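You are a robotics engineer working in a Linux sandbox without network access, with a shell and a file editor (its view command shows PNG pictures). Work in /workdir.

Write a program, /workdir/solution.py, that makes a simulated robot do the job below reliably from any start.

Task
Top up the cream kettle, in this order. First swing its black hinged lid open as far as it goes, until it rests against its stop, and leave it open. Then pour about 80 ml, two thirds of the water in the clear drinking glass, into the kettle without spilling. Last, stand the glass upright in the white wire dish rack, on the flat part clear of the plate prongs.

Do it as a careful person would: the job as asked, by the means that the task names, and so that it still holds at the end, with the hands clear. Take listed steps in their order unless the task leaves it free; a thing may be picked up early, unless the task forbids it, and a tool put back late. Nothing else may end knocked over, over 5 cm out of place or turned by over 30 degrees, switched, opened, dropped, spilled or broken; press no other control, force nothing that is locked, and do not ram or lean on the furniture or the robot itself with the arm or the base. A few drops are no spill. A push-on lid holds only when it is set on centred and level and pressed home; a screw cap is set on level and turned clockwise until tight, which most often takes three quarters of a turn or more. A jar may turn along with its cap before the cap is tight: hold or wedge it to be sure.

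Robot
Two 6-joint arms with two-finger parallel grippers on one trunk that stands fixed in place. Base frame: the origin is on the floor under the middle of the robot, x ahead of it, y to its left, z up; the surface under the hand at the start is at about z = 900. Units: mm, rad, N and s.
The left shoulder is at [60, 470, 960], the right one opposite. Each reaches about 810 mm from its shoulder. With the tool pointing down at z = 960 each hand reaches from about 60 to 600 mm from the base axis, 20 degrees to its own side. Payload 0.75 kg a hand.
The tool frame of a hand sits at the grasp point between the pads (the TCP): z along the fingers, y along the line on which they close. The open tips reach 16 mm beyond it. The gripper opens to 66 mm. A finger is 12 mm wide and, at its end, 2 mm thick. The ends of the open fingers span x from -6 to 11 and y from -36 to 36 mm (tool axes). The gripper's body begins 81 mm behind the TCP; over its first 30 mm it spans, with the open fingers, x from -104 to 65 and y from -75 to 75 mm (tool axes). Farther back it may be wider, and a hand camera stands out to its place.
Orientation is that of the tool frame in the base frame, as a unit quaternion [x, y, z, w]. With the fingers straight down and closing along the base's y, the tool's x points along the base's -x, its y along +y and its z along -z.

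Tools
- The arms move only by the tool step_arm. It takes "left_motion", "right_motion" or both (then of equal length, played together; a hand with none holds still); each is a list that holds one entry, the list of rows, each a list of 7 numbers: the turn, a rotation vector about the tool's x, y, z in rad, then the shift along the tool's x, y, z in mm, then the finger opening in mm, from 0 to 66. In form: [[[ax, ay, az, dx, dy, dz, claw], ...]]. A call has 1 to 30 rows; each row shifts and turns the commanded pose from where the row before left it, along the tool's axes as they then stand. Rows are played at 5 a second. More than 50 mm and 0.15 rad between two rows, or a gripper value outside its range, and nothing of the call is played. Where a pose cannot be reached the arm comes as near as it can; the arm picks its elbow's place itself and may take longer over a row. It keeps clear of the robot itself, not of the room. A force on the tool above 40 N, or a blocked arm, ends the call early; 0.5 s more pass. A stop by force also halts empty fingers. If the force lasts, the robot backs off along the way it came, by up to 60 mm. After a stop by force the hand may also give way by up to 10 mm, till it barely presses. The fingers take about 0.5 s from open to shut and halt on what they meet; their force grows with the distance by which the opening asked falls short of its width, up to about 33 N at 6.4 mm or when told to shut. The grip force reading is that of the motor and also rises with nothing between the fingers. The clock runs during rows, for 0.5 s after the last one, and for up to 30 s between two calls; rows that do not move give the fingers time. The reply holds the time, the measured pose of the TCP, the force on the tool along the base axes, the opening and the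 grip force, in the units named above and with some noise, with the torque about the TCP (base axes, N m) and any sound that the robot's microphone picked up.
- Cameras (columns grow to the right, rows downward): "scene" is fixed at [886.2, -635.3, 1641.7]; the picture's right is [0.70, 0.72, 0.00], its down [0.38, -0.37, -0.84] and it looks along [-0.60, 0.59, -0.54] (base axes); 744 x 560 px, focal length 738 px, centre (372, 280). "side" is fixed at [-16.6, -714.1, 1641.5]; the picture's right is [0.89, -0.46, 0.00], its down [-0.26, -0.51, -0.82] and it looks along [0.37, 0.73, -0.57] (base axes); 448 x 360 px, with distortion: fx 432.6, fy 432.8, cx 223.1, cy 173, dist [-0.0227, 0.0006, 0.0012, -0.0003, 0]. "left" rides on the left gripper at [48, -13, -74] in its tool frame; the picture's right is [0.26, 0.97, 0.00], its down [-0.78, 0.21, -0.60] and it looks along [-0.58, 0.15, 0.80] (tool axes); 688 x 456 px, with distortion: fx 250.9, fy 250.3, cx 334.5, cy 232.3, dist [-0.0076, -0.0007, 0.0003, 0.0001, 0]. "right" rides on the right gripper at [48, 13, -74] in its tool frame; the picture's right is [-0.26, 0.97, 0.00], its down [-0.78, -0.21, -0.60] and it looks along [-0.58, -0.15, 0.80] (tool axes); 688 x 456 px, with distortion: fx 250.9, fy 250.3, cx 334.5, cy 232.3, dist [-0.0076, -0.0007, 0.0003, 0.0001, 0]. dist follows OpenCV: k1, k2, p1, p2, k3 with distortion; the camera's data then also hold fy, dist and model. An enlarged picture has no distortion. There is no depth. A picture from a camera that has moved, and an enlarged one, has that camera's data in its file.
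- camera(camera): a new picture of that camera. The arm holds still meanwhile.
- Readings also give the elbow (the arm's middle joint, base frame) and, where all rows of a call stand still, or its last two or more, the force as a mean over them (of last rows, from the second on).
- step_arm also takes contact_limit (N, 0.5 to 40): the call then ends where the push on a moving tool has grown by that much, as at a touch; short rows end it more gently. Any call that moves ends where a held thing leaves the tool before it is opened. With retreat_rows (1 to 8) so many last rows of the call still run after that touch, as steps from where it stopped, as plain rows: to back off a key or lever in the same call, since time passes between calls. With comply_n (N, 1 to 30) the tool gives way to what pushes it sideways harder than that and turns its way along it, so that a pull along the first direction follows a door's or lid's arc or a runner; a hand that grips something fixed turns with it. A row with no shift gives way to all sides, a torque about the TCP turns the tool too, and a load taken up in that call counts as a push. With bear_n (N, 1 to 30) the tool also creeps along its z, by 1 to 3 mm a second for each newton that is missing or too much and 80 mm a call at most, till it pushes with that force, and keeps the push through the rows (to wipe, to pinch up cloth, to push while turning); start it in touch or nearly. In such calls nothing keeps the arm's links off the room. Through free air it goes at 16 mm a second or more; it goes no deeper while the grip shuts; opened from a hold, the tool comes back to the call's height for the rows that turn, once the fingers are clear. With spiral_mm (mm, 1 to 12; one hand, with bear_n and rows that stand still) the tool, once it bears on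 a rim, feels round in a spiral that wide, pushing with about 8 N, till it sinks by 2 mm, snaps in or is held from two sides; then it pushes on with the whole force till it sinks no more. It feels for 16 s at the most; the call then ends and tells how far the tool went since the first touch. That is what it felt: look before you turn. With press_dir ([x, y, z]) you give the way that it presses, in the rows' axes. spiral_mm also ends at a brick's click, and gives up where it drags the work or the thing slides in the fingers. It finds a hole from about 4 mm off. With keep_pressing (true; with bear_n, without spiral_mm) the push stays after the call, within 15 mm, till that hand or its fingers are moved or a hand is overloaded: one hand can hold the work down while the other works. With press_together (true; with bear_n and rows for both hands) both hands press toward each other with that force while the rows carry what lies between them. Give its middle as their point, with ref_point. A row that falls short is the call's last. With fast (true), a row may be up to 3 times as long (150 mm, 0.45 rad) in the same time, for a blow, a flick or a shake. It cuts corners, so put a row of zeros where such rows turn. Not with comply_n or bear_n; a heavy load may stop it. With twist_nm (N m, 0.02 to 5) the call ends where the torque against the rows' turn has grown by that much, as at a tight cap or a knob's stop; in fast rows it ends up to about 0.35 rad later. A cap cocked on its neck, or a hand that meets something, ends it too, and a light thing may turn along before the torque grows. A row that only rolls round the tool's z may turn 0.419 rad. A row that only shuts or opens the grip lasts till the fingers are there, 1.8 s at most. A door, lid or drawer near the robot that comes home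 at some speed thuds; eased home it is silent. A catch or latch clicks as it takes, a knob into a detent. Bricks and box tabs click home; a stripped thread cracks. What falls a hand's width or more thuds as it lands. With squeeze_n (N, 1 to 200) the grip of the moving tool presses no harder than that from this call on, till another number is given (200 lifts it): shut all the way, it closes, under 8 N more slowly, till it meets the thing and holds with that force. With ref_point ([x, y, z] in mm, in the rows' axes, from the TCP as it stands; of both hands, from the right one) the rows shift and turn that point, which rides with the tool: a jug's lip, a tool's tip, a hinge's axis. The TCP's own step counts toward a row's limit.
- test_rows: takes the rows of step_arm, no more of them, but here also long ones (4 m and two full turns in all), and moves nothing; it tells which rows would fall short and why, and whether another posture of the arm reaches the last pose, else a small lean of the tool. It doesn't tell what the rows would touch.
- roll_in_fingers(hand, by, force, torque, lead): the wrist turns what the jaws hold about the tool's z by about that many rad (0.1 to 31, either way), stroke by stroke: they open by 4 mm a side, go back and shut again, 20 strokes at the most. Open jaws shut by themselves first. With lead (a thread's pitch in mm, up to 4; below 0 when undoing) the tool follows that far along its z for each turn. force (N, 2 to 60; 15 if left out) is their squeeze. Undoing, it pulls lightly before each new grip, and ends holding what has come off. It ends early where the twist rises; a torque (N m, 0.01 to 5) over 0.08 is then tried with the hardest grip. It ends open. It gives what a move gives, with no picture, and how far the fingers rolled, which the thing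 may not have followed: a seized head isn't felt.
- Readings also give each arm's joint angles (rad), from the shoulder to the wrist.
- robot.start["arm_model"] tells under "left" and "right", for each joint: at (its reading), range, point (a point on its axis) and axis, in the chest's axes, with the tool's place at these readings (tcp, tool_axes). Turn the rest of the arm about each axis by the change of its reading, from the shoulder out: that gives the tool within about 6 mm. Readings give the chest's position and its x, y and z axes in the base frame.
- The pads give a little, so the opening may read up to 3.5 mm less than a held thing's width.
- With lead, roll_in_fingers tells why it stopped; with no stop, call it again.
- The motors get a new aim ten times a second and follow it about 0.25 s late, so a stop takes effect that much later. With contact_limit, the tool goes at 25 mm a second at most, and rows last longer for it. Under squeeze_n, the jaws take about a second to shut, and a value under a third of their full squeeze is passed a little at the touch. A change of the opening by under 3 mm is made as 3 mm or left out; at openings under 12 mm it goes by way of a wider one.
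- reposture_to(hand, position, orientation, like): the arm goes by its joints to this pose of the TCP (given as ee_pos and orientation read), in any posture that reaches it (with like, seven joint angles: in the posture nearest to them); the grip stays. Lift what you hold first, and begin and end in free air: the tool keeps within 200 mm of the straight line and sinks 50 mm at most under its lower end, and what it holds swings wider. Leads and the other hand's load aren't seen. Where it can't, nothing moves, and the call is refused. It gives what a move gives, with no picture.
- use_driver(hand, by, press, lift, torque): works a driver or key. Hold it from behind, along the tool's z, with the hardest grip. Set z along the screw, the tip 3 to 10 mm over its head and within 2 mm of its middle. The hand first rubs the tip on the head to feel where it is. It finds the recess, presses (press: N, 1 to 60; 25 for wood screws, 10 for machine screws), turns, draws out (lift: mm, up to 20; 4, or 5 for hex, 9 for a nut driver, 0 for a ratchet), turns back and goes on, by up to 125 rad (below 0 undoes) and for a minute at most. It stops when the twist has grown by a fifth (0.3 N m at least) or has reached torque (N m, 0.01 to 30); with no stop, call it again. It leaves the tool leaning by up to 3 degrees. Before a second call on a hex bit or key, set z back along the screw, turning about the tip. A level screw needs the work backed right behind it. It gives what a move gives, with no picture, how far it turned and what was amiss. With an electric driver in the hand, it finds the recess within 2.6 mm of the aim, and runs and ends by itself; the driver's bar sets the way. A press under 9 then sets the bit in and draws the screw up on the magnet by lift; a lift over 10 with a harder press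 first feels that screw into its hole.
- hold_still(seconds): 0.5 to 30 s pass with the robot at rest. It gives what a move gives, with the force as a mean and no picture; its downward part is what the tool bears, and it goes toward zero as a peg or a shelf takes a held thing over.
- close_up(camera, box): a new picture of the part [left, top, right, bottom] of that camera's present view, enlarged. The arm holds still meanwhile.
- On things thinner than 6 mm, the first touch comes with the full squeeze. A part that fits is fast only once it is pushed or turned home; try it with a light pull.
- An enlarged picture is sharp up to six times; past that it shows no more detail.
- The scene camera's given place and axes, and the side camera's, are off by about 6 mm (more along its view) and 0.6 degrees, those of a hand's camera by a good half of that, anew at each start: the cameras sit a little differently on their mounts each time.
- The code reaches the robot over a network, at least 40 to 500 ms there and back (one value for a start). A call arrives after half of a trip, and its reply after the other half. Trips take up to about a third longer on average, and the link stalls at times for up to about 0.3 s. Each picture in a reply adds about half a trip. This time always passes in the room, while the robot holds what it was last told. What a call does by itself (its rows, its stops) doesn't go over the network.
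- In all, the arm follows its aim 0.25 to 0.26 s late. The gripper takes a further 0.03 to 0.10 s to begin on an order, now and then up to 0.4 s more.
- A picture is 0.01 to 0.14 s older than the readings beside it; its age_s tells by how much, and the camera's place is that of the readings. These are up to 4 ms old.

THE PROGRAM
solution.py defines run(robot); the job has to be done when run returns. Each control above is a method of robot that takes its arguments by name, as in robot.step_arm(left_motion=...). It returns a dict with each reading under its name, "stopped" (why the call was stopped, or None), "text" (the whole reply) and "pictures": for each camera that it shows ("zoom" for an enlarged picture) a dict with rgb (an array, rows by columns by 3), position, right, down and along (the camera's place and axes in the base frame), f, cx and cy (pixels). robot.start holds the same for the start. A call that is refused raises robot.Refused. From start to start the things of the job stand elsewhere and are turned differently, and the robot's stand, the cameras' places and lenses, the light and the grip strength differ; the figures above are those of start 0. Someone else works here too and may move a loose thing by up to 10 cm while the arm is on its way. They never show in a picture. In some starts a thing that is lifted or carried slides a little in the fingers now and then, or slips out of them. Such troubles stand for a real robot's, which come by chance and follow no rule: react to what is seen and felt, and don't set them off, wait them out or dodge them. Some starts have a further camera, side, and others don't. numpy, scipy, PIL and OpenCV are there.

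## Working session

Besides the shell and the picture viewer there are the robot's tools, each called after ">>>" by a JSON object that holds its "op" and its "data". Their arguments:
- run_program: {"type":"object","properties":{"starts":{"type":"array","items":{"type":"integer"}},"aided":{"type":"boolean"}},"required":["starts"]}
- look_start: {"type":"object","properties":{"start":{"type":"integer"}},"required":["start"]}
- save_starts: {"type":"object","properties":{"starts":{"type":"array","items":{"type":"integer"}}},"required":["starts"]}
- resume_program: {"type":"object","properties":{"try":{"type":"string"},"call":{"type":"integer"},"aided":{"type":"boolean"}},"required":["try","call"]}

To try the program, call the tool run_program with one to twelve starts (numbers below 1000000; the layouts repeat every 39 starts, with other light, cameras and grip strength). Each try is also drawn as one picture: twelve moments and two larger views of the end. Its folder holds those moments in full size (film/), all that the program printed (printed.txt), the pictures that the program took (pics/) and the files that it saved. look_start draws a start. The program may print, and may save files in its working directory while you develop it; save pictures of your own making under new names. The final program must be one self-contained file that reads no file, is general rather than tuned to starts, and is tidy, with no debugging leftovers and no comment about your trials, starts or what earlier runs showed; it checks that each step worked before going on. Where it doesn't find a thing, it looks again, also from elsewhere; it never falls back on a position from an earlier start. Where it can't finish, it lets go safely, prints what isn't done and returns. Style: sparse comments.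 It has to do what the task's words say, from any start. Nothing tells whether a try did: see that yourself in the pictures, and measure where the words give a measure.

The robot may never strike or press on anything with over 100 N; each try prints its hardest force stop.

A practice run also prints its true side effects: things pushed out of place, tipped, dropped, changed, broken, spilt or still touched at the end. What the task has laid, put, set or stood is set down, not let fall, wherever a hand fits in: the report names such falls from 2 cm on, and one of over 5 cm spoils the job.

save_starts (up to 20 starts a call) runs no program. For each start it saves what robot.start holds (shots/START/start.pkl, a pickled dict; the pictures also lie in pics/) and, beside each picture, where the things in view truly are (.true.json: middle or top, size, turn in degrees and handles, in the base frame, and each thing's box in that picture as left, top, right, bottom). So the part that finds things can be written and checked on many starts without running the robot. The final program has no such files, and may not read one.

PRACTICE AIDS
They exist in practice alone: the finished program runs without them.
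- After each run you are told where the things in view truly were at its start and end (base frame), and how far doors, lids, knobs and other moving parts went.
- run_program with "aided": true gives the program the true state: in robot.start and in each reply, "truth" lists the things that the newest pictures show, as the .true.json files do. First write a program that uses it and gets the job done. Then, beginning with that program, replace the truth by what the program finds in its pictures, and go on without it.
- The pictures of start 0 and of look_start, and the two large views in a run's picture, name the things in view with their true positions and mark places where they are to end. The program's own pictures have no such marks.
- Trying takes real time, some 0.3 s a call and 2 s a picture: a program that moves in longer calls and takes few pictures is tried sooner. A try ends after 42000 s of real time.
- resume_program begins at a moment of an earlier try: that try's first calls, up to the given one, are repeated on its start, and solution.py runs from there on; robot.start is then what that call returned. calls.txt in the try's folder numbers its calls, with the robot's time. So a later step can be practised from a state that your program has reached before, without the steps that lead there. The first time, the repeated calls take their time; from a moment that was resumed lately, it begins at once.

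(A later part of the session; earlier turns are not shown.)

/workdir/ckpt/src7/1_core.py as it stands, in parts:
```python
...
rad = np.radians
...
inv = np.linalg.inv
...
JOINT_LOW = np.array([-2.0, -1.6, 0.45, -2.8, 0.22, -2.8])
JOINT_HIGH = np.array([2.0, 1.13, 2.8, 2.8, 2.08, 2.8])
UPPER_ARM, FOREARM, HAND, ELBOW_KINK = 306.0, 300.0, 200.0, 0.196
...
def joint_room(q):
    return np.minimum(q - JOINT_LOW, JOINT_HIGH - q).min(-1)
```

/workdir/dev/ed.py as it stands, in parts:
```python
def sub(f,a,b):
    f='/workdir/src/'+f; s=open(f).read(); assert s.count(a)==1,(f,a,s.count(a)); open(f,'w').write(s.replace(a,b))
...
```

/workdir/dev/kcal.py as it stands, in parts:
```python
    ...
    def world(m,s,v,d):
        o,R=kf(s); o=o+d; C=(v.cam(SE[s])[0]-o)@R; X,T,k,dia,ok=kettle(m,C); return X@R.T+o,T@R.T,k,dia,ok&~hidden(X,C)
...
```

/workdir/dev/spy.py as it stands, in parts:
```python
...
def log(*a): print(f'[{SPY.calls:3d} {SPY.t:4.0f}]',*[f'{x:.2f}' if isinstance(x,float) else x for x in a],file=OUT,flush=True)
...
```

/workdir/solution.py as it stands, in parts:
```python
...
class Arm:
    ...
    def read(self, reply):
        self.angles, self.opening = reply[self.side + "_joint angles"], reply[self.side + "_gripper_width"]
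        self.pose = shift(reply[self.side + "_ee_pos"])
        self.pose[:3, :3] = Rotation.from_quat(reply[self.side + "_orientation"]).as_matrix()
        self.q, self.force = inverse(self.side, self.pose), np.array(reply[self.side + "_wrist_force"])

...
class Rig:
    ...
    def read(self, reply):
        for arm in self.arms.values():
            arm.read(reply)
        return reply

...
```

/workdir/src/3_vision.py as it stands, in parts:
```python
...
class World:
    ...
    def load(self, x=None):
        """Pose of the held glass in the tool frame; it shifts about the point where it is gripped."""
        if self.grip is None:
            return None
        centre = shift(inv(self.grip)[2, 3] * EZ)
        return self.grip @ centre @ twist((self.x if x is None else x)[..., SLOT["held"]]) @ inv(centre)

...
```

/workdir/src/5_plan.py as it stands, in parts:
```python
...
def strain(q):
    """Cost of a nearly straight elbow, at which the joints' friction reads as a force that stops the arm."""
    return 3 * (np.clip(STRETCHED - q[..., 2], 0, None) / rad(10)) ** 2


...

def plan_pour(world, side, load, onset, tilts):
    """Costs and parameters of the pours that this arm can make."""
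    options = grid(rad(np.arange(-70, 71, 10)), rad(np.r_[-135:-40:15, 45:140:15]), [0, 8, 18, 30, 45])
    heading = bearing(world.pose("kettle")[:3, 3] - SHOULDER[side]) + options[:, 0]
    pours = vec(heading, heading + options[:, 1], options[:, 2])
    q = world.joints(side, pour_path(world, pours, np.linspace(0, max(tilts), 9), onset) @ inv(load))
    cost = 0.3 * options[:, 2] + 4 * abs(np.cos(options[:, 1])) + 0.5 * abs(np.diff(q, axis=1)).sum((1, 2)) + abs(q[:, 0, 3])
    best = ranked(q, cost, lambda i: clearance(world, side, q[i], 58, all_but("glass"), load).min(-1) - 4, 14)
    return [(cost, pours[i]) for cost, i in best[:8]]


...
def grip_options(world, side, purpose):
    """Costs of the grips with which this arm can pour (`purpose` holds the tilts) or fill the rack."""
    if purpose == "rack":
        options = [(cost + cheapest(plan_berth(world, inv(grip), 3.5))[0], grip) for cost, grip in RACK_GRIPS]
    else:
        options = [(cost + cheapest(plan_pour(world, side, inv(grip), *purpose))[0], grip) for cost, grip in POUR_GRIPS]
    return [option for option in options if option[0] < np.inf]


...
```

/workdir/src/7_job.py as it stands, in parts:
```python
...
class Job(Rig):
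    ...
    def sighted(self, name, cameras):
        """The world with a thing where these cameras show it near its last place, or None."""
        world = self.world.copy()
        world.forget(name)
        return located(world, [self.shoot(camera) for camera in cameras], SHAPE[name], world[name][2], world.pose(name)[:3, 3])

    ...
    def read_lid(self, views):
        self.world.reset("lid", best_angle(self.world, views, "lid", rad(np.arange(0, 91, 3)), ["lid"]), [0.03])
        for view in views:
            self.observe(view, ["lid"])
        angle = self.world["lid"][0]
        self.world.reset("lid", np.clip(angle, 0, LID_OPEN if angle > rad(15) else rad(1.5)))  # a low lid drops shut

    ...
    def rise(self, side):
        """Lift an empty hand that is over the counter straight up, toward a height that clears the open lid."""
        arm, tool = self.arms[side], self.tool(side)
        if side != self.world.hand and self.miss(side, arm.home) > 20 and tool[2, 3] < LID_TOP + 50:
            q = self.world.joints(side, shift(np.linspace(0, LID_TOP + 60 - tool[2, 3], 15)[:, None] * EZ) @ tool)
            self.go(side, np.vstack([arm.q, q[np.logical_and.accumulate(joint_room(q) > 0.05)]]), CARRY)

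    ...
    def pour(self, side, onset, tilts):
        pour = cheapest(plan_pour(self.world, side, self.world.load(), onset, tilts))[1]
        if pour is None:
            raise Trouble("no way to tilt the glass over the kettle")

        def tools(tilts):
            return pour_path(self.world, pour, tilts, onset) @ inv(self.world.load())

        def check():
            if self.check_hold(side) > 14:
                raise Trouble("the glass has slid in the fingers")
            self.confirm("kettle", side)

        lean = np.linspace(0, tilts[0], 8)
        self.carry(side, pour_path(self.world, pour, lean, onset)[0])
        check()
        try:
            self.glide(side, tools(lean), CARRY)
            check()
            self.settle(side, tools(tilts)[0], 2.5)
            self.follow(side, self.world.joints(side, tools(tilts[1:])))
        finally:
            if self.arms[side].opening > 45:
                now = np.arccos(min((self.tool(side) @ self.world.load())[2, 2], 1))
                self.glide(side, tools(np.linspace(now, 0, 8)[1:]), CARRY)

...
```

```bash
cd /workdir; sed -n 1,140p src/1_core.py; grep -n "plan_pour\|grip_options" runs/029_start1048/log.txt | cut -c1-200
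```

```text
"""Top up the kettle: open its lid, pour two thirds of the glass into it, stand the glass in the rack.

Wire models of the kettle, the glass, the rack and the fingers are fitted to the pictures. One filter
keeps their places together with the errors of the arms and cameras. Units are mm, rad and ml.
"""
import itertools
from contextlib import suppress
from copy import deepcopy

import cv2
import numpy as np
from scipy.ndimage import binary_erosion, distance_transform_edt, label, maximum_filter
from scipy.spatial.transform import Rotation

rad = np.radians
COUNTER = 900.0
EX, EY, EZ = np.eye(3)


class Trouble(Exception):
    """A step could not be finished."""


class Stopped(Trouble):
    """The robot ended a move early."""


# ---------------------------------------------------------------- geometry

def norm(v):
    return np.linalg.norm(v, axis=-1)


def unit(v):
    v = np.asarray(v, float)
    return v / np.maximum(norm(v), 1e-9)[..., None]


def wrap(angle):
    return (angle + np.pi) % (2 * np.pi) - np.pi


def vec(*parts):
    return np.stack(np.broadcast_arrays(*parts), -1).astype(float)


def grid(*axes):
    return np.stack(np.meshgrid(*axes, indexing="ij"), -1).reshape(-1, len(axes))


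def spin(axis, angle):
    """Poses turned about the x, y or z axis."""
    angle = np.asarray(angle, float)
    i, j = (axis + 1) % 3, (axis + 2) % 3
    T = np.zeros(angle.shape + (4, 4))
    T[..., axis, axis] = T[..., 3, 3] = 1
    T[..., i, i] = T[..., j, j] = np.cos(angle)
    T[..., j, i] = np.sin(angle)
    T[..., i, j] = -np.sin(angle)
    return T


def shift(t):
    t = np.asarray(t, float)
    T = np.zeros(t.shape[:-1] + (4, 4)) + np.eye(4)
    T[..., :3, 3] = t
    return T


def twist(v):
    """Poses from a rotation vector and a shift."""
    v = np.asarray(v, float)
    T = shift(v[..., 3:])
    T[..., :3, :3] = Rotation.from_rotvec(v[..., :3].reshape(-1, 3)).as_matrix().reshape(T.shape[:-2] + (3, 3))
    return T


def untwist(T):
    turn = Rotation.from_matrix(T[..., :3, :3].reshape(-1, 3, 3)).as_rotvec()
    return np.concatenate([turn.reshape(T.shape[:-2] + (3,)), T[..., :3, 3]], -1)


inv = np.linalg.inv


def place(T, points):
    return points @ np.swapaxes(T[..., :3, :3], -1, -2) + T[..., None, :3, 3]


def aim(point, heading, pitch, roll=0.0):
    """Tool pose with the fingers on a compass heading, pitched down from level."""
    return shift(point) @ spin(2, heading) @ spin(1, np.pi / 2 + np.asarray(pitch)) @ spin(2, roll)


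def bearing(v):
    return np.arctan2(v[..., 1], v[..., 0])


def compass(angle):
    return vec(np.cos(angle), np.sin(angle), 0)


# ---------------------------------------------------------------- arm kinematics

SHOULDER = {"left": np.array([60.0, 470, 960]), "right": np.array([60.0, -470, 960])}
OTHER = {"left": "right", "right": "left"}
JOINT_LOW = np.array([-2.0, -1.6, 0.45, -2.8, 0.22, -2.8])
JOINT_HIGH = np.array([2.0, 1.13, 2.8, 2.8, 2.08, 2.8])
UPPER_ARM, FOREARM, HAND, ELBOW_KINK = 306.0, 300.0, 200.0, 0.196


def links(side, q):
    """Elbow, wrist centre and tool pose for joint angles."""
    q = np.moveaxis(q, -1, 0)
    base = shift(SHOULDER[side]) @ spin(2, q[0])
    elbow = base @ spin(1, q[1] + ELBOW_KINK) @ shift(UPPER_ARM * EZ)
    wrist = elbow @ spin(1, q[2] - ELBOW_KINK) @ shift(FOREARM * EZ)
    tool = wrist @ spin(2, q[3]) @ spin(1, q[4]) @ spin(2, q[5]) @ shift(HAND * EZ)
    return elbow[..., :3, 3], wrist[..., :3, 3], tool


def forward(side, q):
    return links(side, q)[2]


def inverse(side, T):
    """Joint angles with the elbow up and the wrist bent forward; out of reach, the elbow is straight."""
    w = T[..., :3, 3] - HAND * T[..., :3, 2] - SHOULDER[side]
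    yaw = bearing(w)
    bend = np.arccos(np.clip((norm(w) ** 2 - UPPER_ARM ** 2 - FOREARM ** 2) / (2 * UPPER_ARM * FOREARM), -1, 1))
    lean = np.arctan2(norm(w[..., :2]), w[..., 2]) - np.arctan2(FOREARM * np.sin(bend), UPPER_ARM + FOREARM * np.cos(bend))
    M = spin(1, -lean - bend) @ spin(2, -yaw) @ T
    return vec(yaw, lean - ELBOW_KINK, bend + ELBOW_KINK, np.arctan2(M[..., 1, 2], M[..., 0, 2]),
               np.arccos(np.clip(M[..., 2, 2], -1, 1)), np.arctan2(M[..., 2, 1], -M[..., 2, 0]))


def joint_room(q):
    return np.minimum(q - JOINT_LOW, JOINT_HIGH - q).min(-1)


66:[ 74  144] grip_options left -> [59, 78, 56, 58] cpu 2
67:[ 74  144] grip_options right -> [21, 18, 13, 8, 7, 8] cpu 1
84:[ 98  181] plan_pour left -> [] cpu 0
104:[130  244] grip_options left -> [59, 80, 57, 59] cpu 2
105:[130  244] grip_options right -> [21, 18, 13, 8, 7, 8] cpu 1
121:[153  279] plan_pour left -> [(86, 60, 45)] cpu 0
129:[174  343] grip_options left rack -> [35, 33, 43, 44, 50, 51, 59, 57, 60, 68, 73] cpu 6
146:[206  412] grip_options left rack -> [35, 33, 43, 44, 50, 51, 59, 58, 60, 68, 73] cpu 5
```

```bash
cd /workdir; sed -n 60,72p runs/029_start1048/log.txt | cut -c1-200; grep -h "plan_pour" runs/02[789]_*/log.txt | sed 's/.*-> //; s/ cpu.*//' | sort | uniq -c | sort -k2 | tr '\n' ' '; cat dev/dry.py
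```

```text
[ 72  144]   see 16 left* inspect_glass glass 0.60
[ 72  144]   see 17 scene* inspect_glass glass 0.69
[ 74  144] bare_spots -> 74 cpu 0
[ 74  144] water_level -> [74.25, 0.87] cpu 0
[ 74  144] water_level -> [74.25, 0.81] cpu 0
[ 74  144] water -> 119.89 cpu 2 K [-1. -2.] 0 lid 82.00 82 G [ 0.2 -0.4] [310.0, 246.0, 956.0] 0
[ 74  144] grip_options left -> [59, 78, 56, 58] cpu 2
[ 74  144] grip_options right -> [21, 18, 13, 8, 7, 8] cpu 1
[ 74  144] plan_spot -> (inf, None) cpu 2
[ 76  152]   see 20 left inspect_glass rack 0.75 kettle 0.68 lid 0.92 glass 0.52 fingers 0.86
[ 78  152]   see 21 left* inspect_glass glass 0.60
[ 78  152]   see 22 scene* inspect_glass glass 0.69
[ 80  152] bare_spots -> 81 cpu 0
      1 [(10, -60, 8)]       1 [(11, 60, 18)]       1 [(13, 60, 18)]       1 [(13, 75, 30)]       2 [(15, 75, 18)]       1 [(16, -75, 30)]       1 [(17, -60, 30)]       1 [(17, -75, 45)]       2 [(18, -60, 45)]       1 [(18, -75, 18)]       1 [(19, -45, 45)]       1 [(19, 45, 45)]       1 [(19, 60, 18)]       1 [(20, -60, 45)]       1 [(22, -75, 30)]       1 [(23, -45, 45)]       1 [(29, -60, 45)]       1 [(41, 60, 45)]       1 [(44, 60, 45)]       1 [(50, 60, 45)]       1 [(7, -60, 8)]       4 [(7, 60, 8)]       3 [(8, -60, 8)]       1 [(8, 45, 8)]       2 [(8, 60, 8)]       1 [(86, 60, 45)]       1 [(9, -60, 8)]       1 [] # kinematic dry run of the whole job: dry.py layouts... ; layout+100*k shifts kettle and glass at random
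from S import *
GIVE[:]=0; SLACK[:]=0; SLACK_UNDER_LOAD[:]=0
class Fake:
    class Refused(Exception): pass
    def __init__(s,st): s.start=st; s.T={k:ee(st,k) for k in SHOULDER}; s.w={k:66 for k in SHOULDER}; s.rows=0; s.calls=0; s.grab=0
    def reply(s):
        r={'stopped':None}; s.calls+=1
        for k,T in s.T.items(): r.update({k+'_ee_pos':T[:3,3],k+'_orientation':Rotation.from_matrix(T[:3,:3]).as_quat(),k+'_joint angles':[0]*7,k+'_gripper_width':s.w[k],k+'_wrist_force':[0,0,0]})
        return r
    def step_arm(s,**kw):
        for k,(rows,) in kw.items():
            k=k[:-7]
            for r in rows:
                s.T[k]=s.T[k]@twist(r[:6]); s.w[k]=r[6] if r[6] or not s.grab else s.grab; s.rows+=1
                q=inverse(k,s.T[k]); s.phantom(k,q); s.room=min(getattr(s,'room',9),joint_room(q))
        return s.reply()
    def phantom(s,k,q):
        last,push=s.__dict__.setdefault('fr'+k,[q,np.zeros(6)]); push=np.clip(push+(q-last)/rad(.15),-1,1); setattr(s,'fr'+k,[q,push])
        W=links(k,q+np.vstack([np.zeros(6),1e-4*np.eye(6)]))[1]; J=((W[1:4]-W[0])/.1).T
        F=norm(np.linalg.solve(J@J.T+.035**2*np.eye(3),J@(push[:3]*[.6,3.2,2.3])))
        import traceback
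        n=[f.name for f in traceback.extract_stack()]; tag=[x for x in n if x in('swing_lid','pour','take','set_down','rack_glass','look_from','find')]; tag=(tag[-1][:4] if tag else '?')+'T'*('travel' in n)
        P=s.__dict__.setdefault('ph',{}); P[tag]=max(P.get(tag,(0,0)),(round(F),round(np.degrees(q[2]))))
    def reposture_to(s,**kw): return s.reply()
class Dry(Job):
    def shoot(s,*a): return 1
    def view(s,*a): return 1
    def observe(s,v,names=THINGS): return list(names)
    def find(s,*names):
        for side,q in SEARCH_POSTURES[:1]: s.travel(side,np.array(q))
        for k in names: s.world.reset(k,s.true[k])
        s.world.reset('lid',0.0)
        for side in s.arms:
            s.park(OTHER[side])
            for roll in (.5,-.5): s.looks+=s.look_from(side,'kettle',roll) is not None
    def read_lid(s,v): s.world.reset('lid',LID_OPEN)
    def swing_lid(s): s.robot.grab=22; Job.swing_lid(s); s.robot.grab=56
    def pull_knob(s,side,at,shut): s.glide(side,at(np.linspace(0,LID_OPEN,9)),SLOW); s.world.reset('lid',LID_OPEN); s.note.append('lid:'+side[0])
    def press_on(s,side,d,l): s.glide(side,[shift(10*d)@s.tool(side)],SLOW); return True
    def check_hold(s,side): return 0
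    def water(s): s.inspect_glass('left'); return 40 if s.poured else 120
    def pour(s,side,*a):
        c,p=cheapest(plan_pour(s.world,side,s.world.load(),*a)); Job.pour(s,side,*a); s.poured=True; s.note.append(f'pour:{side[0]} c{c:.0f} d{np.degrees(wrap(p[1]-p[0])):.0f} e{p[2]:.0f}')
    def stand_glass(s,side,path,in_rack):
        if in_rack: c,b=cheapest(plan_berth(s.world,s.world.load(),-1)); s.note.append(f"berth c{c:.0f} {b[:2]} {np.degrees(b[2:]).round()}")
        Job.stand_glass(s,side,path,in_rack)
    def lift(s,side,pose,grip): s.note.append(f'{side[0]}({np.degrees(np.arcsin(-grip[2,2])):.0f},{grip[2,3]:.0f})'); return Job.lift(s,side,pose,grip)
def bare_spots(w,v):
    c=w.pose('glass')[:3,3]; e=w['rack'][0]-433; p=vec(*grid(np.r_[e+50,np.arange(e+65,w['rack'][0]-215,20)],np.arange(-200,461,20)).T,900)
    return [c,*p[(norm(p-c)<300)&(norm(p[:,:2]-w['kettle'][:2])>140)&(p[:,1]>w['kettle'][1])]]
import S; S.bare_spots=bare_spots; S.bare_votes=lambda w,v:0; S.print=lambda *a:None
for a in map(int,sys.argv[1:]):
    r=Fake(start(a%100)); j=Dry(r); j.true=trueworld(a%100); j.note=[]; j.poured=False; j.looks=0; t0=time.process_time(); g=np.random.default_rng(a)
    while a>=100:
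        t=trueworld(a%100); k=g.choice(['kettle','glass']); t[k][:2]+=g.uniform(50,100)*compass(g.uniform(0,7))[:2]
        if 290<t['glass'][0]<t['rack'][0]-205 and 325<t['kettle'][0]<470 and kettle_distance(place(inv(shift([*t['kettle'][:2],0])@spin(2,t['kettle'][2])),np.array([[*t['glass'],z] for z in (20,60,100)]))).min()>45: j.true=t; break
    try:
        for f in (j.survey,j.open_lid,j.top_up,j.rack_glass): f()
        res='ok'
    except Trouble as e: res=f'FAIL {f.__name__}: {e}'; pickle.dump((j.world.__dict__,{k:x.q for k,x in j.arms.items()}),open(f'/tmp/dry{a}.pkl','wb'))
    print(a,res,*j.note,*[f'{k}={v[0]}@{v[1]}' for k,v in r.ph.items() if v[0]>=30],f'looks{j.looks} rows{r.rows} room{r.room:.2f} cpu{time.process_time()-t0:.0f}',flush=True)
```

View /workdir/runs/029_start1048/film.png

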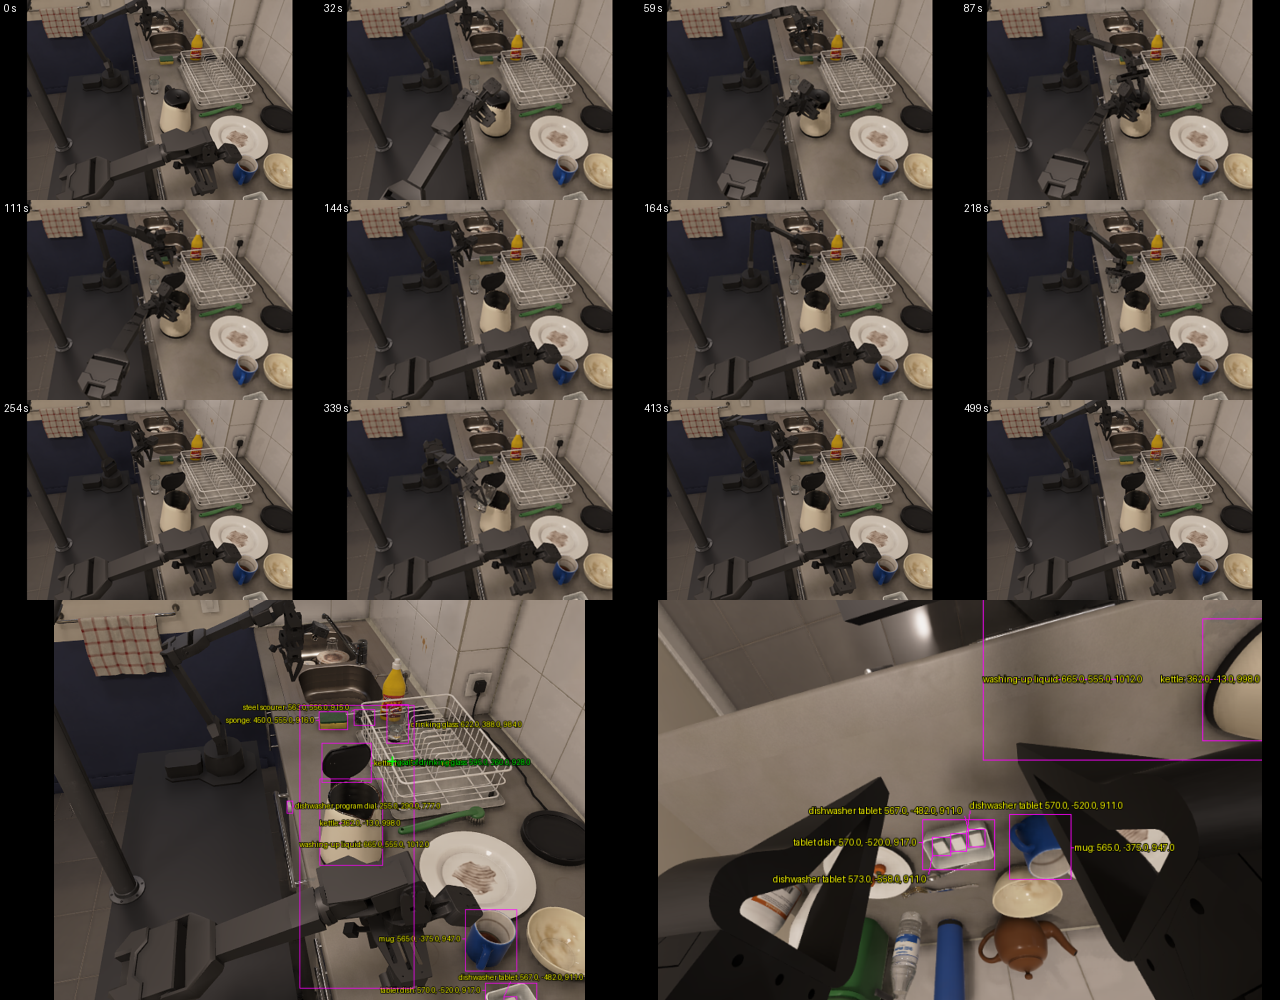

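```bash
cd /workdir; python - <<'E'
import pickle,glob,numpy as np
for r in sorted(glob.glob('runs/02[789]_*/log.pkl')):
    LOG,V=pickle.load(open(r,'rb')); t=V[-1][6]
    print(r[5:-8],t['rack'],(np.array(t['drinking glass']['centre'])-t['rack']['top']), t['drinking glass']['tilt']) if r.endswith('1048/log.pkl') else print(r[5:-8],(np.array(t['drinking glass']['centre'])-t['rack']['top']), t['drinking glass']['tilt'],end=' | ')
E
```

```text
027_start10 [ 26. 130.  56.] 0 | 027_start13 [28. 98. 56.] 0 | 027_start17 [-259. -114.    2.] 85 | 027_start20 [ 29. 129.  56.] 0 | 027_start23 [ 28. 130.  56.] 0 | 027_start30 [ 28. 100.  56.] 0 | 027_start31 [ 29. 130.  56.] 0 | 027_start35 [ 28. 129.  56.] 0 | 027_start36 [ 28. 130.  56.] 0 | 027_start38 [  4. 128.  56.] 0 | 027_start4 [ 26. 128.  56.] 0 | 027_start6 [ 27. 128.  56.] 0 | 028_start1014 [ 27. 100.  56.] 0 | 028_start1015 [ 27. 129.  56.] 0 | 028_start1016 [ 25. 129.  56.] 0 | 028_start1017 [ 29. 130.  56.] 0 | 028_start1019 [ 29. 100.  56.] 0 | 028_start1021 [ 27. 130.  56.] 0 | 028_start1022 [ 26. 129.  56.] 0 | 028_start1023 [ 27. 128.  56.] 0 | 028_start1025 [ 26. 131.  56.] 0 | 028_start1026 [ 27. 129.  56.] 0 | 028_start1028 [ 28. 129.  56.] 0 | 028_start1029 [ 28. 131.  56.] 0 | 029_start1030 [ 26. 129.  56.] 0 | 029_start1032 [ 28. 129.  56.] 0 | 029_start1033 [-266. -123.   28.] 0 | 029_start1035 [ 29. 129.  56.] 0 | 029_start1036 [ 27. 131.  56.] 0 | 029_start1038 [ 29. 130.  56.] 0 | 029_start1039 [ 27. 130.  56.] 0 | 029_start1041 [ 26. 129.  56.] 0 | 029_start1042 [  6. 129.  56.] 0 | 029_start1046 [ 28. 131.  56.] 0 | 029_start1047 [ 27. 130.  56.] 0 | 029_start1048 {'name': 'rack', 'top': [595.0, 260.0, 928.0], 'size': [380.0, 134.0], 'yaw': -90.0} [ 27. 128.  56.] 0
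```

```bash
cd /workdir/dev; python - <<'E'
from ed import *
sub('1_core.py','''def joint_room(q):
    return np.minimum(q - JOINT_LOW, JOINT_HIGH - q).min(-1)''','''def joint_room(q):
    """How far a posture is from the joints' ends and from having the wrist right above the shoulder, in rad."""
    return np.minimum(np.minimum(q - JOINT_LOW, JOINT_HIGH - q).min(-1), q[..., 1] + (q[..., 2] + ELBOW_KINK) / 2 - 0.1)''')
sub('5_plan.py','def plan_pour(world, side, load, onset, tilts):','def plan_pour(world, side, load, onset, tilts, margin):')
sub('5_plan.py','load).min(-1) - 4, 14)','load).min(-1) - margin, 18 - margin)')
sub('5_plan.py','inv(grip), *purpose))[0]','inv(grip), *purpose, 5.5))[0]')
sub('7_job.py','self.world.load(), onset, tilts))[1]','self.world.load(), onset, tilts, 1.5))[1]')
sub('7_job.py','accumulate(joint_room(q) > 0.05)','accumulate((joint_room(q) > 0.05) & (strain(q) < 12))')
sub('../dev/dry.py','s.world.load(),*a))','s.world.load(),*a,1.5))')
sub('../dev/dry.py','    def read_lid(s,v)','    def sighted(s,*a): return None\n    def read_lid(s,v)')
E
(python dry.py $(seq 0 19) > /tmp/d1.txt 2>&1 &) ; timeout 570 python dry.py $(seq 20 38) > /tmp/d2.txt 2>&1; cat /tmp/d1.txt /tmp/d2.txt | cut -c1-190
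```

```text
0 ok lid:r l(35,39) pour:l c7 d-60 e8 l(70,52) berth c21 [-57. 100.] [-43.  26.] rack=37@46 rackT=33@52 looks4 rows889 room0.18 cpu16
1 ok lid:r l(35,39) pour:l c10 d-60 e8 l(65,52) berth c11 [-57. 130.] [35. 14.] looks4 rows855 room0.18 cpu20
2 ok lid:r l(35,39) pour:l c7 d-60 e8 l(65,52) berth c13 [-57. 130.] [31. 14.] rack=30@58 looks4 rows874 room0.18 cpu18
3 ok lid:l l(15,62) pour:l c21 d-75 e45 l(65,52) berth c11 [-57. 130.] [35. 14.] looks4 rows962 room0.18 cpu27
4 ok lid:l r(30,40) pour:r c13 d60 e18 l(70,52) berth c21 [-57. 100.] [-43.  26.] swin=34@50 pour=31@56 set_=30@58 rack=37@46 rackT=33@52 looks4 rows995 room0.18 cpu18
5 ok lid:r l(30,40) pour:l c19 d-60 e45 l(70,52) berth c9 [-57. 100.] [30. 14.] rack=31@56 looks4 rows896 room0.18 cpu22
6 ok lid:l l(38,42) r(26,43) pour:r c7 d60 e8 l(65,52) berth c11 [-57. 130.] [35. 14.] looks4 rows1126 room0.18 cpu32
7 ok lid:l l(15,62) pour:l c16 d-60 e30 l(65,52) berth c11 [-57. 130.] [35. 14.] pour=30@58 looks4 rows882 room0.18 cpu20
8 ok lid:l l(21,49) pour:l c21 d-60 e45 l(65,52) berth c32 [-57. 130.] [31. 26.] rack=43@38 rackT=36@47 looks4 rows792 room0.18 cpu19
9 ok lid:r l(30,40) pour:l c16 d-60 e30 l(65,52) berth c13 [-57. 130.] [31. 14.] pour=31@56 rack=30@58 looks4 rows858 room0.18 cpu18
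10 ok lid:l l(30,40) r(35,39) pour:r c8 d60 e8 l(65,52) berth c11 [-57. 130.] [35. 14.] looks4 rows1113 room0.18 cpu31
11 ok lid:r l(35,39) pour:l c8 d-60 e8 l(65,52) berth c11 [-57. 130.] [35. 14.] looks4 rows887 room0.18 cpu18
12 ok lid:r l(35,39) pour:l c7 d-60 e8 l(65,52) berth c11 [-57. 130.] [35. 14.] looks4 rows826 room0.18 cpu18
13 ok lid:l l(15,62) pour:l c21 d-75 e30 l(60,53) berth c30 [-57. 100.] [-50.  14.] swin=30@58 pour=30@58 rack=37@45 rackT=31@56 looks4 rows939 room0.18 cpu19
14 ok lid:l l(26,43) pour:l c38 d60 e45 l(65,52) berth c11 [-57. 130.] [35. 14.] pour=32@54 set_=32@54 looks4 rows846 room0.18 cpu23
15 ok lid:r l(35,39) pour:l c8 d60 e8 l(65,52) berth c11 [-57. 130.] [35. 14.] looks4 rows944 room0.18 cpu18
16 ok lid:r l(20,58) pour:l c16 d-75 e18 l(65,52) berth c13 [-57. 130.] [31. 14.] pour=33@52 set_=30@58 rack=30@58 looks4 rows982 room0.18 cpu17
17 ok lid:r l(30,40) pour:l c8 d-60 e8 l(55,84) berth c31 [-80. 130.] [-3. 14.] rack=39@42 rackT=30@58 looks4 rows856 room0.18 cpu8
18 ok lid:l l(21,49) pour:l c25 d60 e45 l(65,52) berth c11 [-57. 130.] [35. 14.] pour=30@58 set_=30@58 looks4 rows915 room0.18 cpu28
20 ok lid:r l(30,40) pour:l c10 d-60 e8 l(60,53) berth c40 [-57. 130.] [33. 26.] pour=30@58 rack=44@36 rackT=36@47 looks4 rows972 room0.18 cpu14
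21 ok lid:r l(30,40) pour:l c11 d60 e18 l(65,52) berth c11 [-57. 130.] [35. 14.] looks4 rows980 room0.18 cpu21
22 ok lid:r l(35,39) pour:l c8 d60 e8 l(65,52) berth c11 [-57. 130.] [35. 14.] looks4 rows983 room0.18 cpu19
23 ok lid:l l(38,42) r(30,40) pour:r c8 d60 e8 l(65,52) berth c13 [-57. 130.] [31. 14.] rack=30@58 looks4 rows1247 room0.15 cpu35
24 ok lid:r l(30,40) pour:l c17 d-75 e45 l(65,52) berth c11 [-57. 130.] [35. 14.] looks4 rows882 room0.18 cpu21
25 ok lid:l l(30,40) pour:l c24 d45 e45 l(65,52) berth c32 [-57. 130.] [31. 26.] pour=32@54 rack=43@38 rackT=36@47 looks4 rows869 room0.18 cpu22
26 ok lid:r l(35,39) pour:l c7 d-60 e8 l(70,52) berth c9 [-57. 100.] [30. 14.] rack=31@56 looks4 rows931 room0.17 cpu20
27 ok lid:r l(30,40) pour:l c20 d-45 e45 l(65,52) berth c11 [-57. 130.] [35. 14.] looks4 rows852 room0.18 cpu20
28 ok lid:l l(15,62) pour:l c18 d60 e18 l(48,88) berth c32 [-80. 130.] [-10.  14.] pour=31@56 rack=35@49 looks4 rows933 room0.18 cpu10
29 ok lid:r l(35,39) pour:l c7 d-60 e8 l(70,52) berth c21 [-57. 100.] [-43.  26.] rack=37@46 rackT=33@52 looks4 rows873 room0.18 cpu14
30 ok lid:r l(35,39) pour:l c8 d60 e8 l(70,52) berth c9 [-57. 100.] [30. 14.] rack=31@56 looks4 rows921 room0.18 cpu19
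31 ok lid:l l(38,42) r(26,43) pour:r c7 d60 e8 l(60,53) berth c40 [-57. 130.] [33. 26.] swin=31@56 rack=44@36 rackT=36@47 looks4 rows1161 room0.14 cpu29
32 ok lid:r l(30,40) pour:l c15 d75 e18 l(65,52) berth c13 [-57. 130.] [31. 14.] pour=31@56 rack=30@58 looks4 rows1008 room0.18 cpu17
33 ok lid:l l(20,58) pour:l c18 d-60 e30 l(70,52) berth c9 [-57. 100.] [30. 14.] rack=31@56 looks4 rows818 room0.18 cpu19
34 ok lid:l l(38,42) r(30,40) pour:r c8 d60 e8 l(65,52) berth c13 [-57. 130.] [31. 14.] rack=30@58 looks4 rows1162 room0.18 cpu28
35 ok lid:l l(38,42) r(26,43) pour:r c7 d60 e8 l(65,52) berth c11 [-57. 130.] [35. 14.] looks4 rows1146 room0.18 cpu34
36 ok lid:r l(30,40) pour:l c13 d75 e30 l(65,52) berth c11 [-57. 130.] [35. 14.] looks4 rows1008 room0.18 cpu18
37 ok lid:r l(30,40) pour:l c10 d-75 e18 l(65,52) berth c11 [-57. 130.] [35. 14.] looks4 rows879 room0.18 cpu19
38 ok lid:r l(20,58) pour:l c33 d-90 e45 l(60,53) berth c40 [-57. 130.] [33. 26.] pour=40@42 set_=33@52 rack=44@36 rackT=36@47 looks4 rows977 room0.18 cpu20
```

```bash
cd /workdir; cat /tmp/d1.txt | tail -1 | cut -c1-150; cat src/*.py dev/spy.py > solution.py; python -c "import ast;ast.parse(open('solution.py').read())"; cp -r src ckpt/src8
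```

```text
19 ok lid:l r(35,39) pour:r c7 d-60 e8 l(70,52) berth c21 [-57. 100.] [-43.  26.] swin=31@56 set_=30@58 rack=37@46 rackT=33@52 looks4 rows955 room0.18
```

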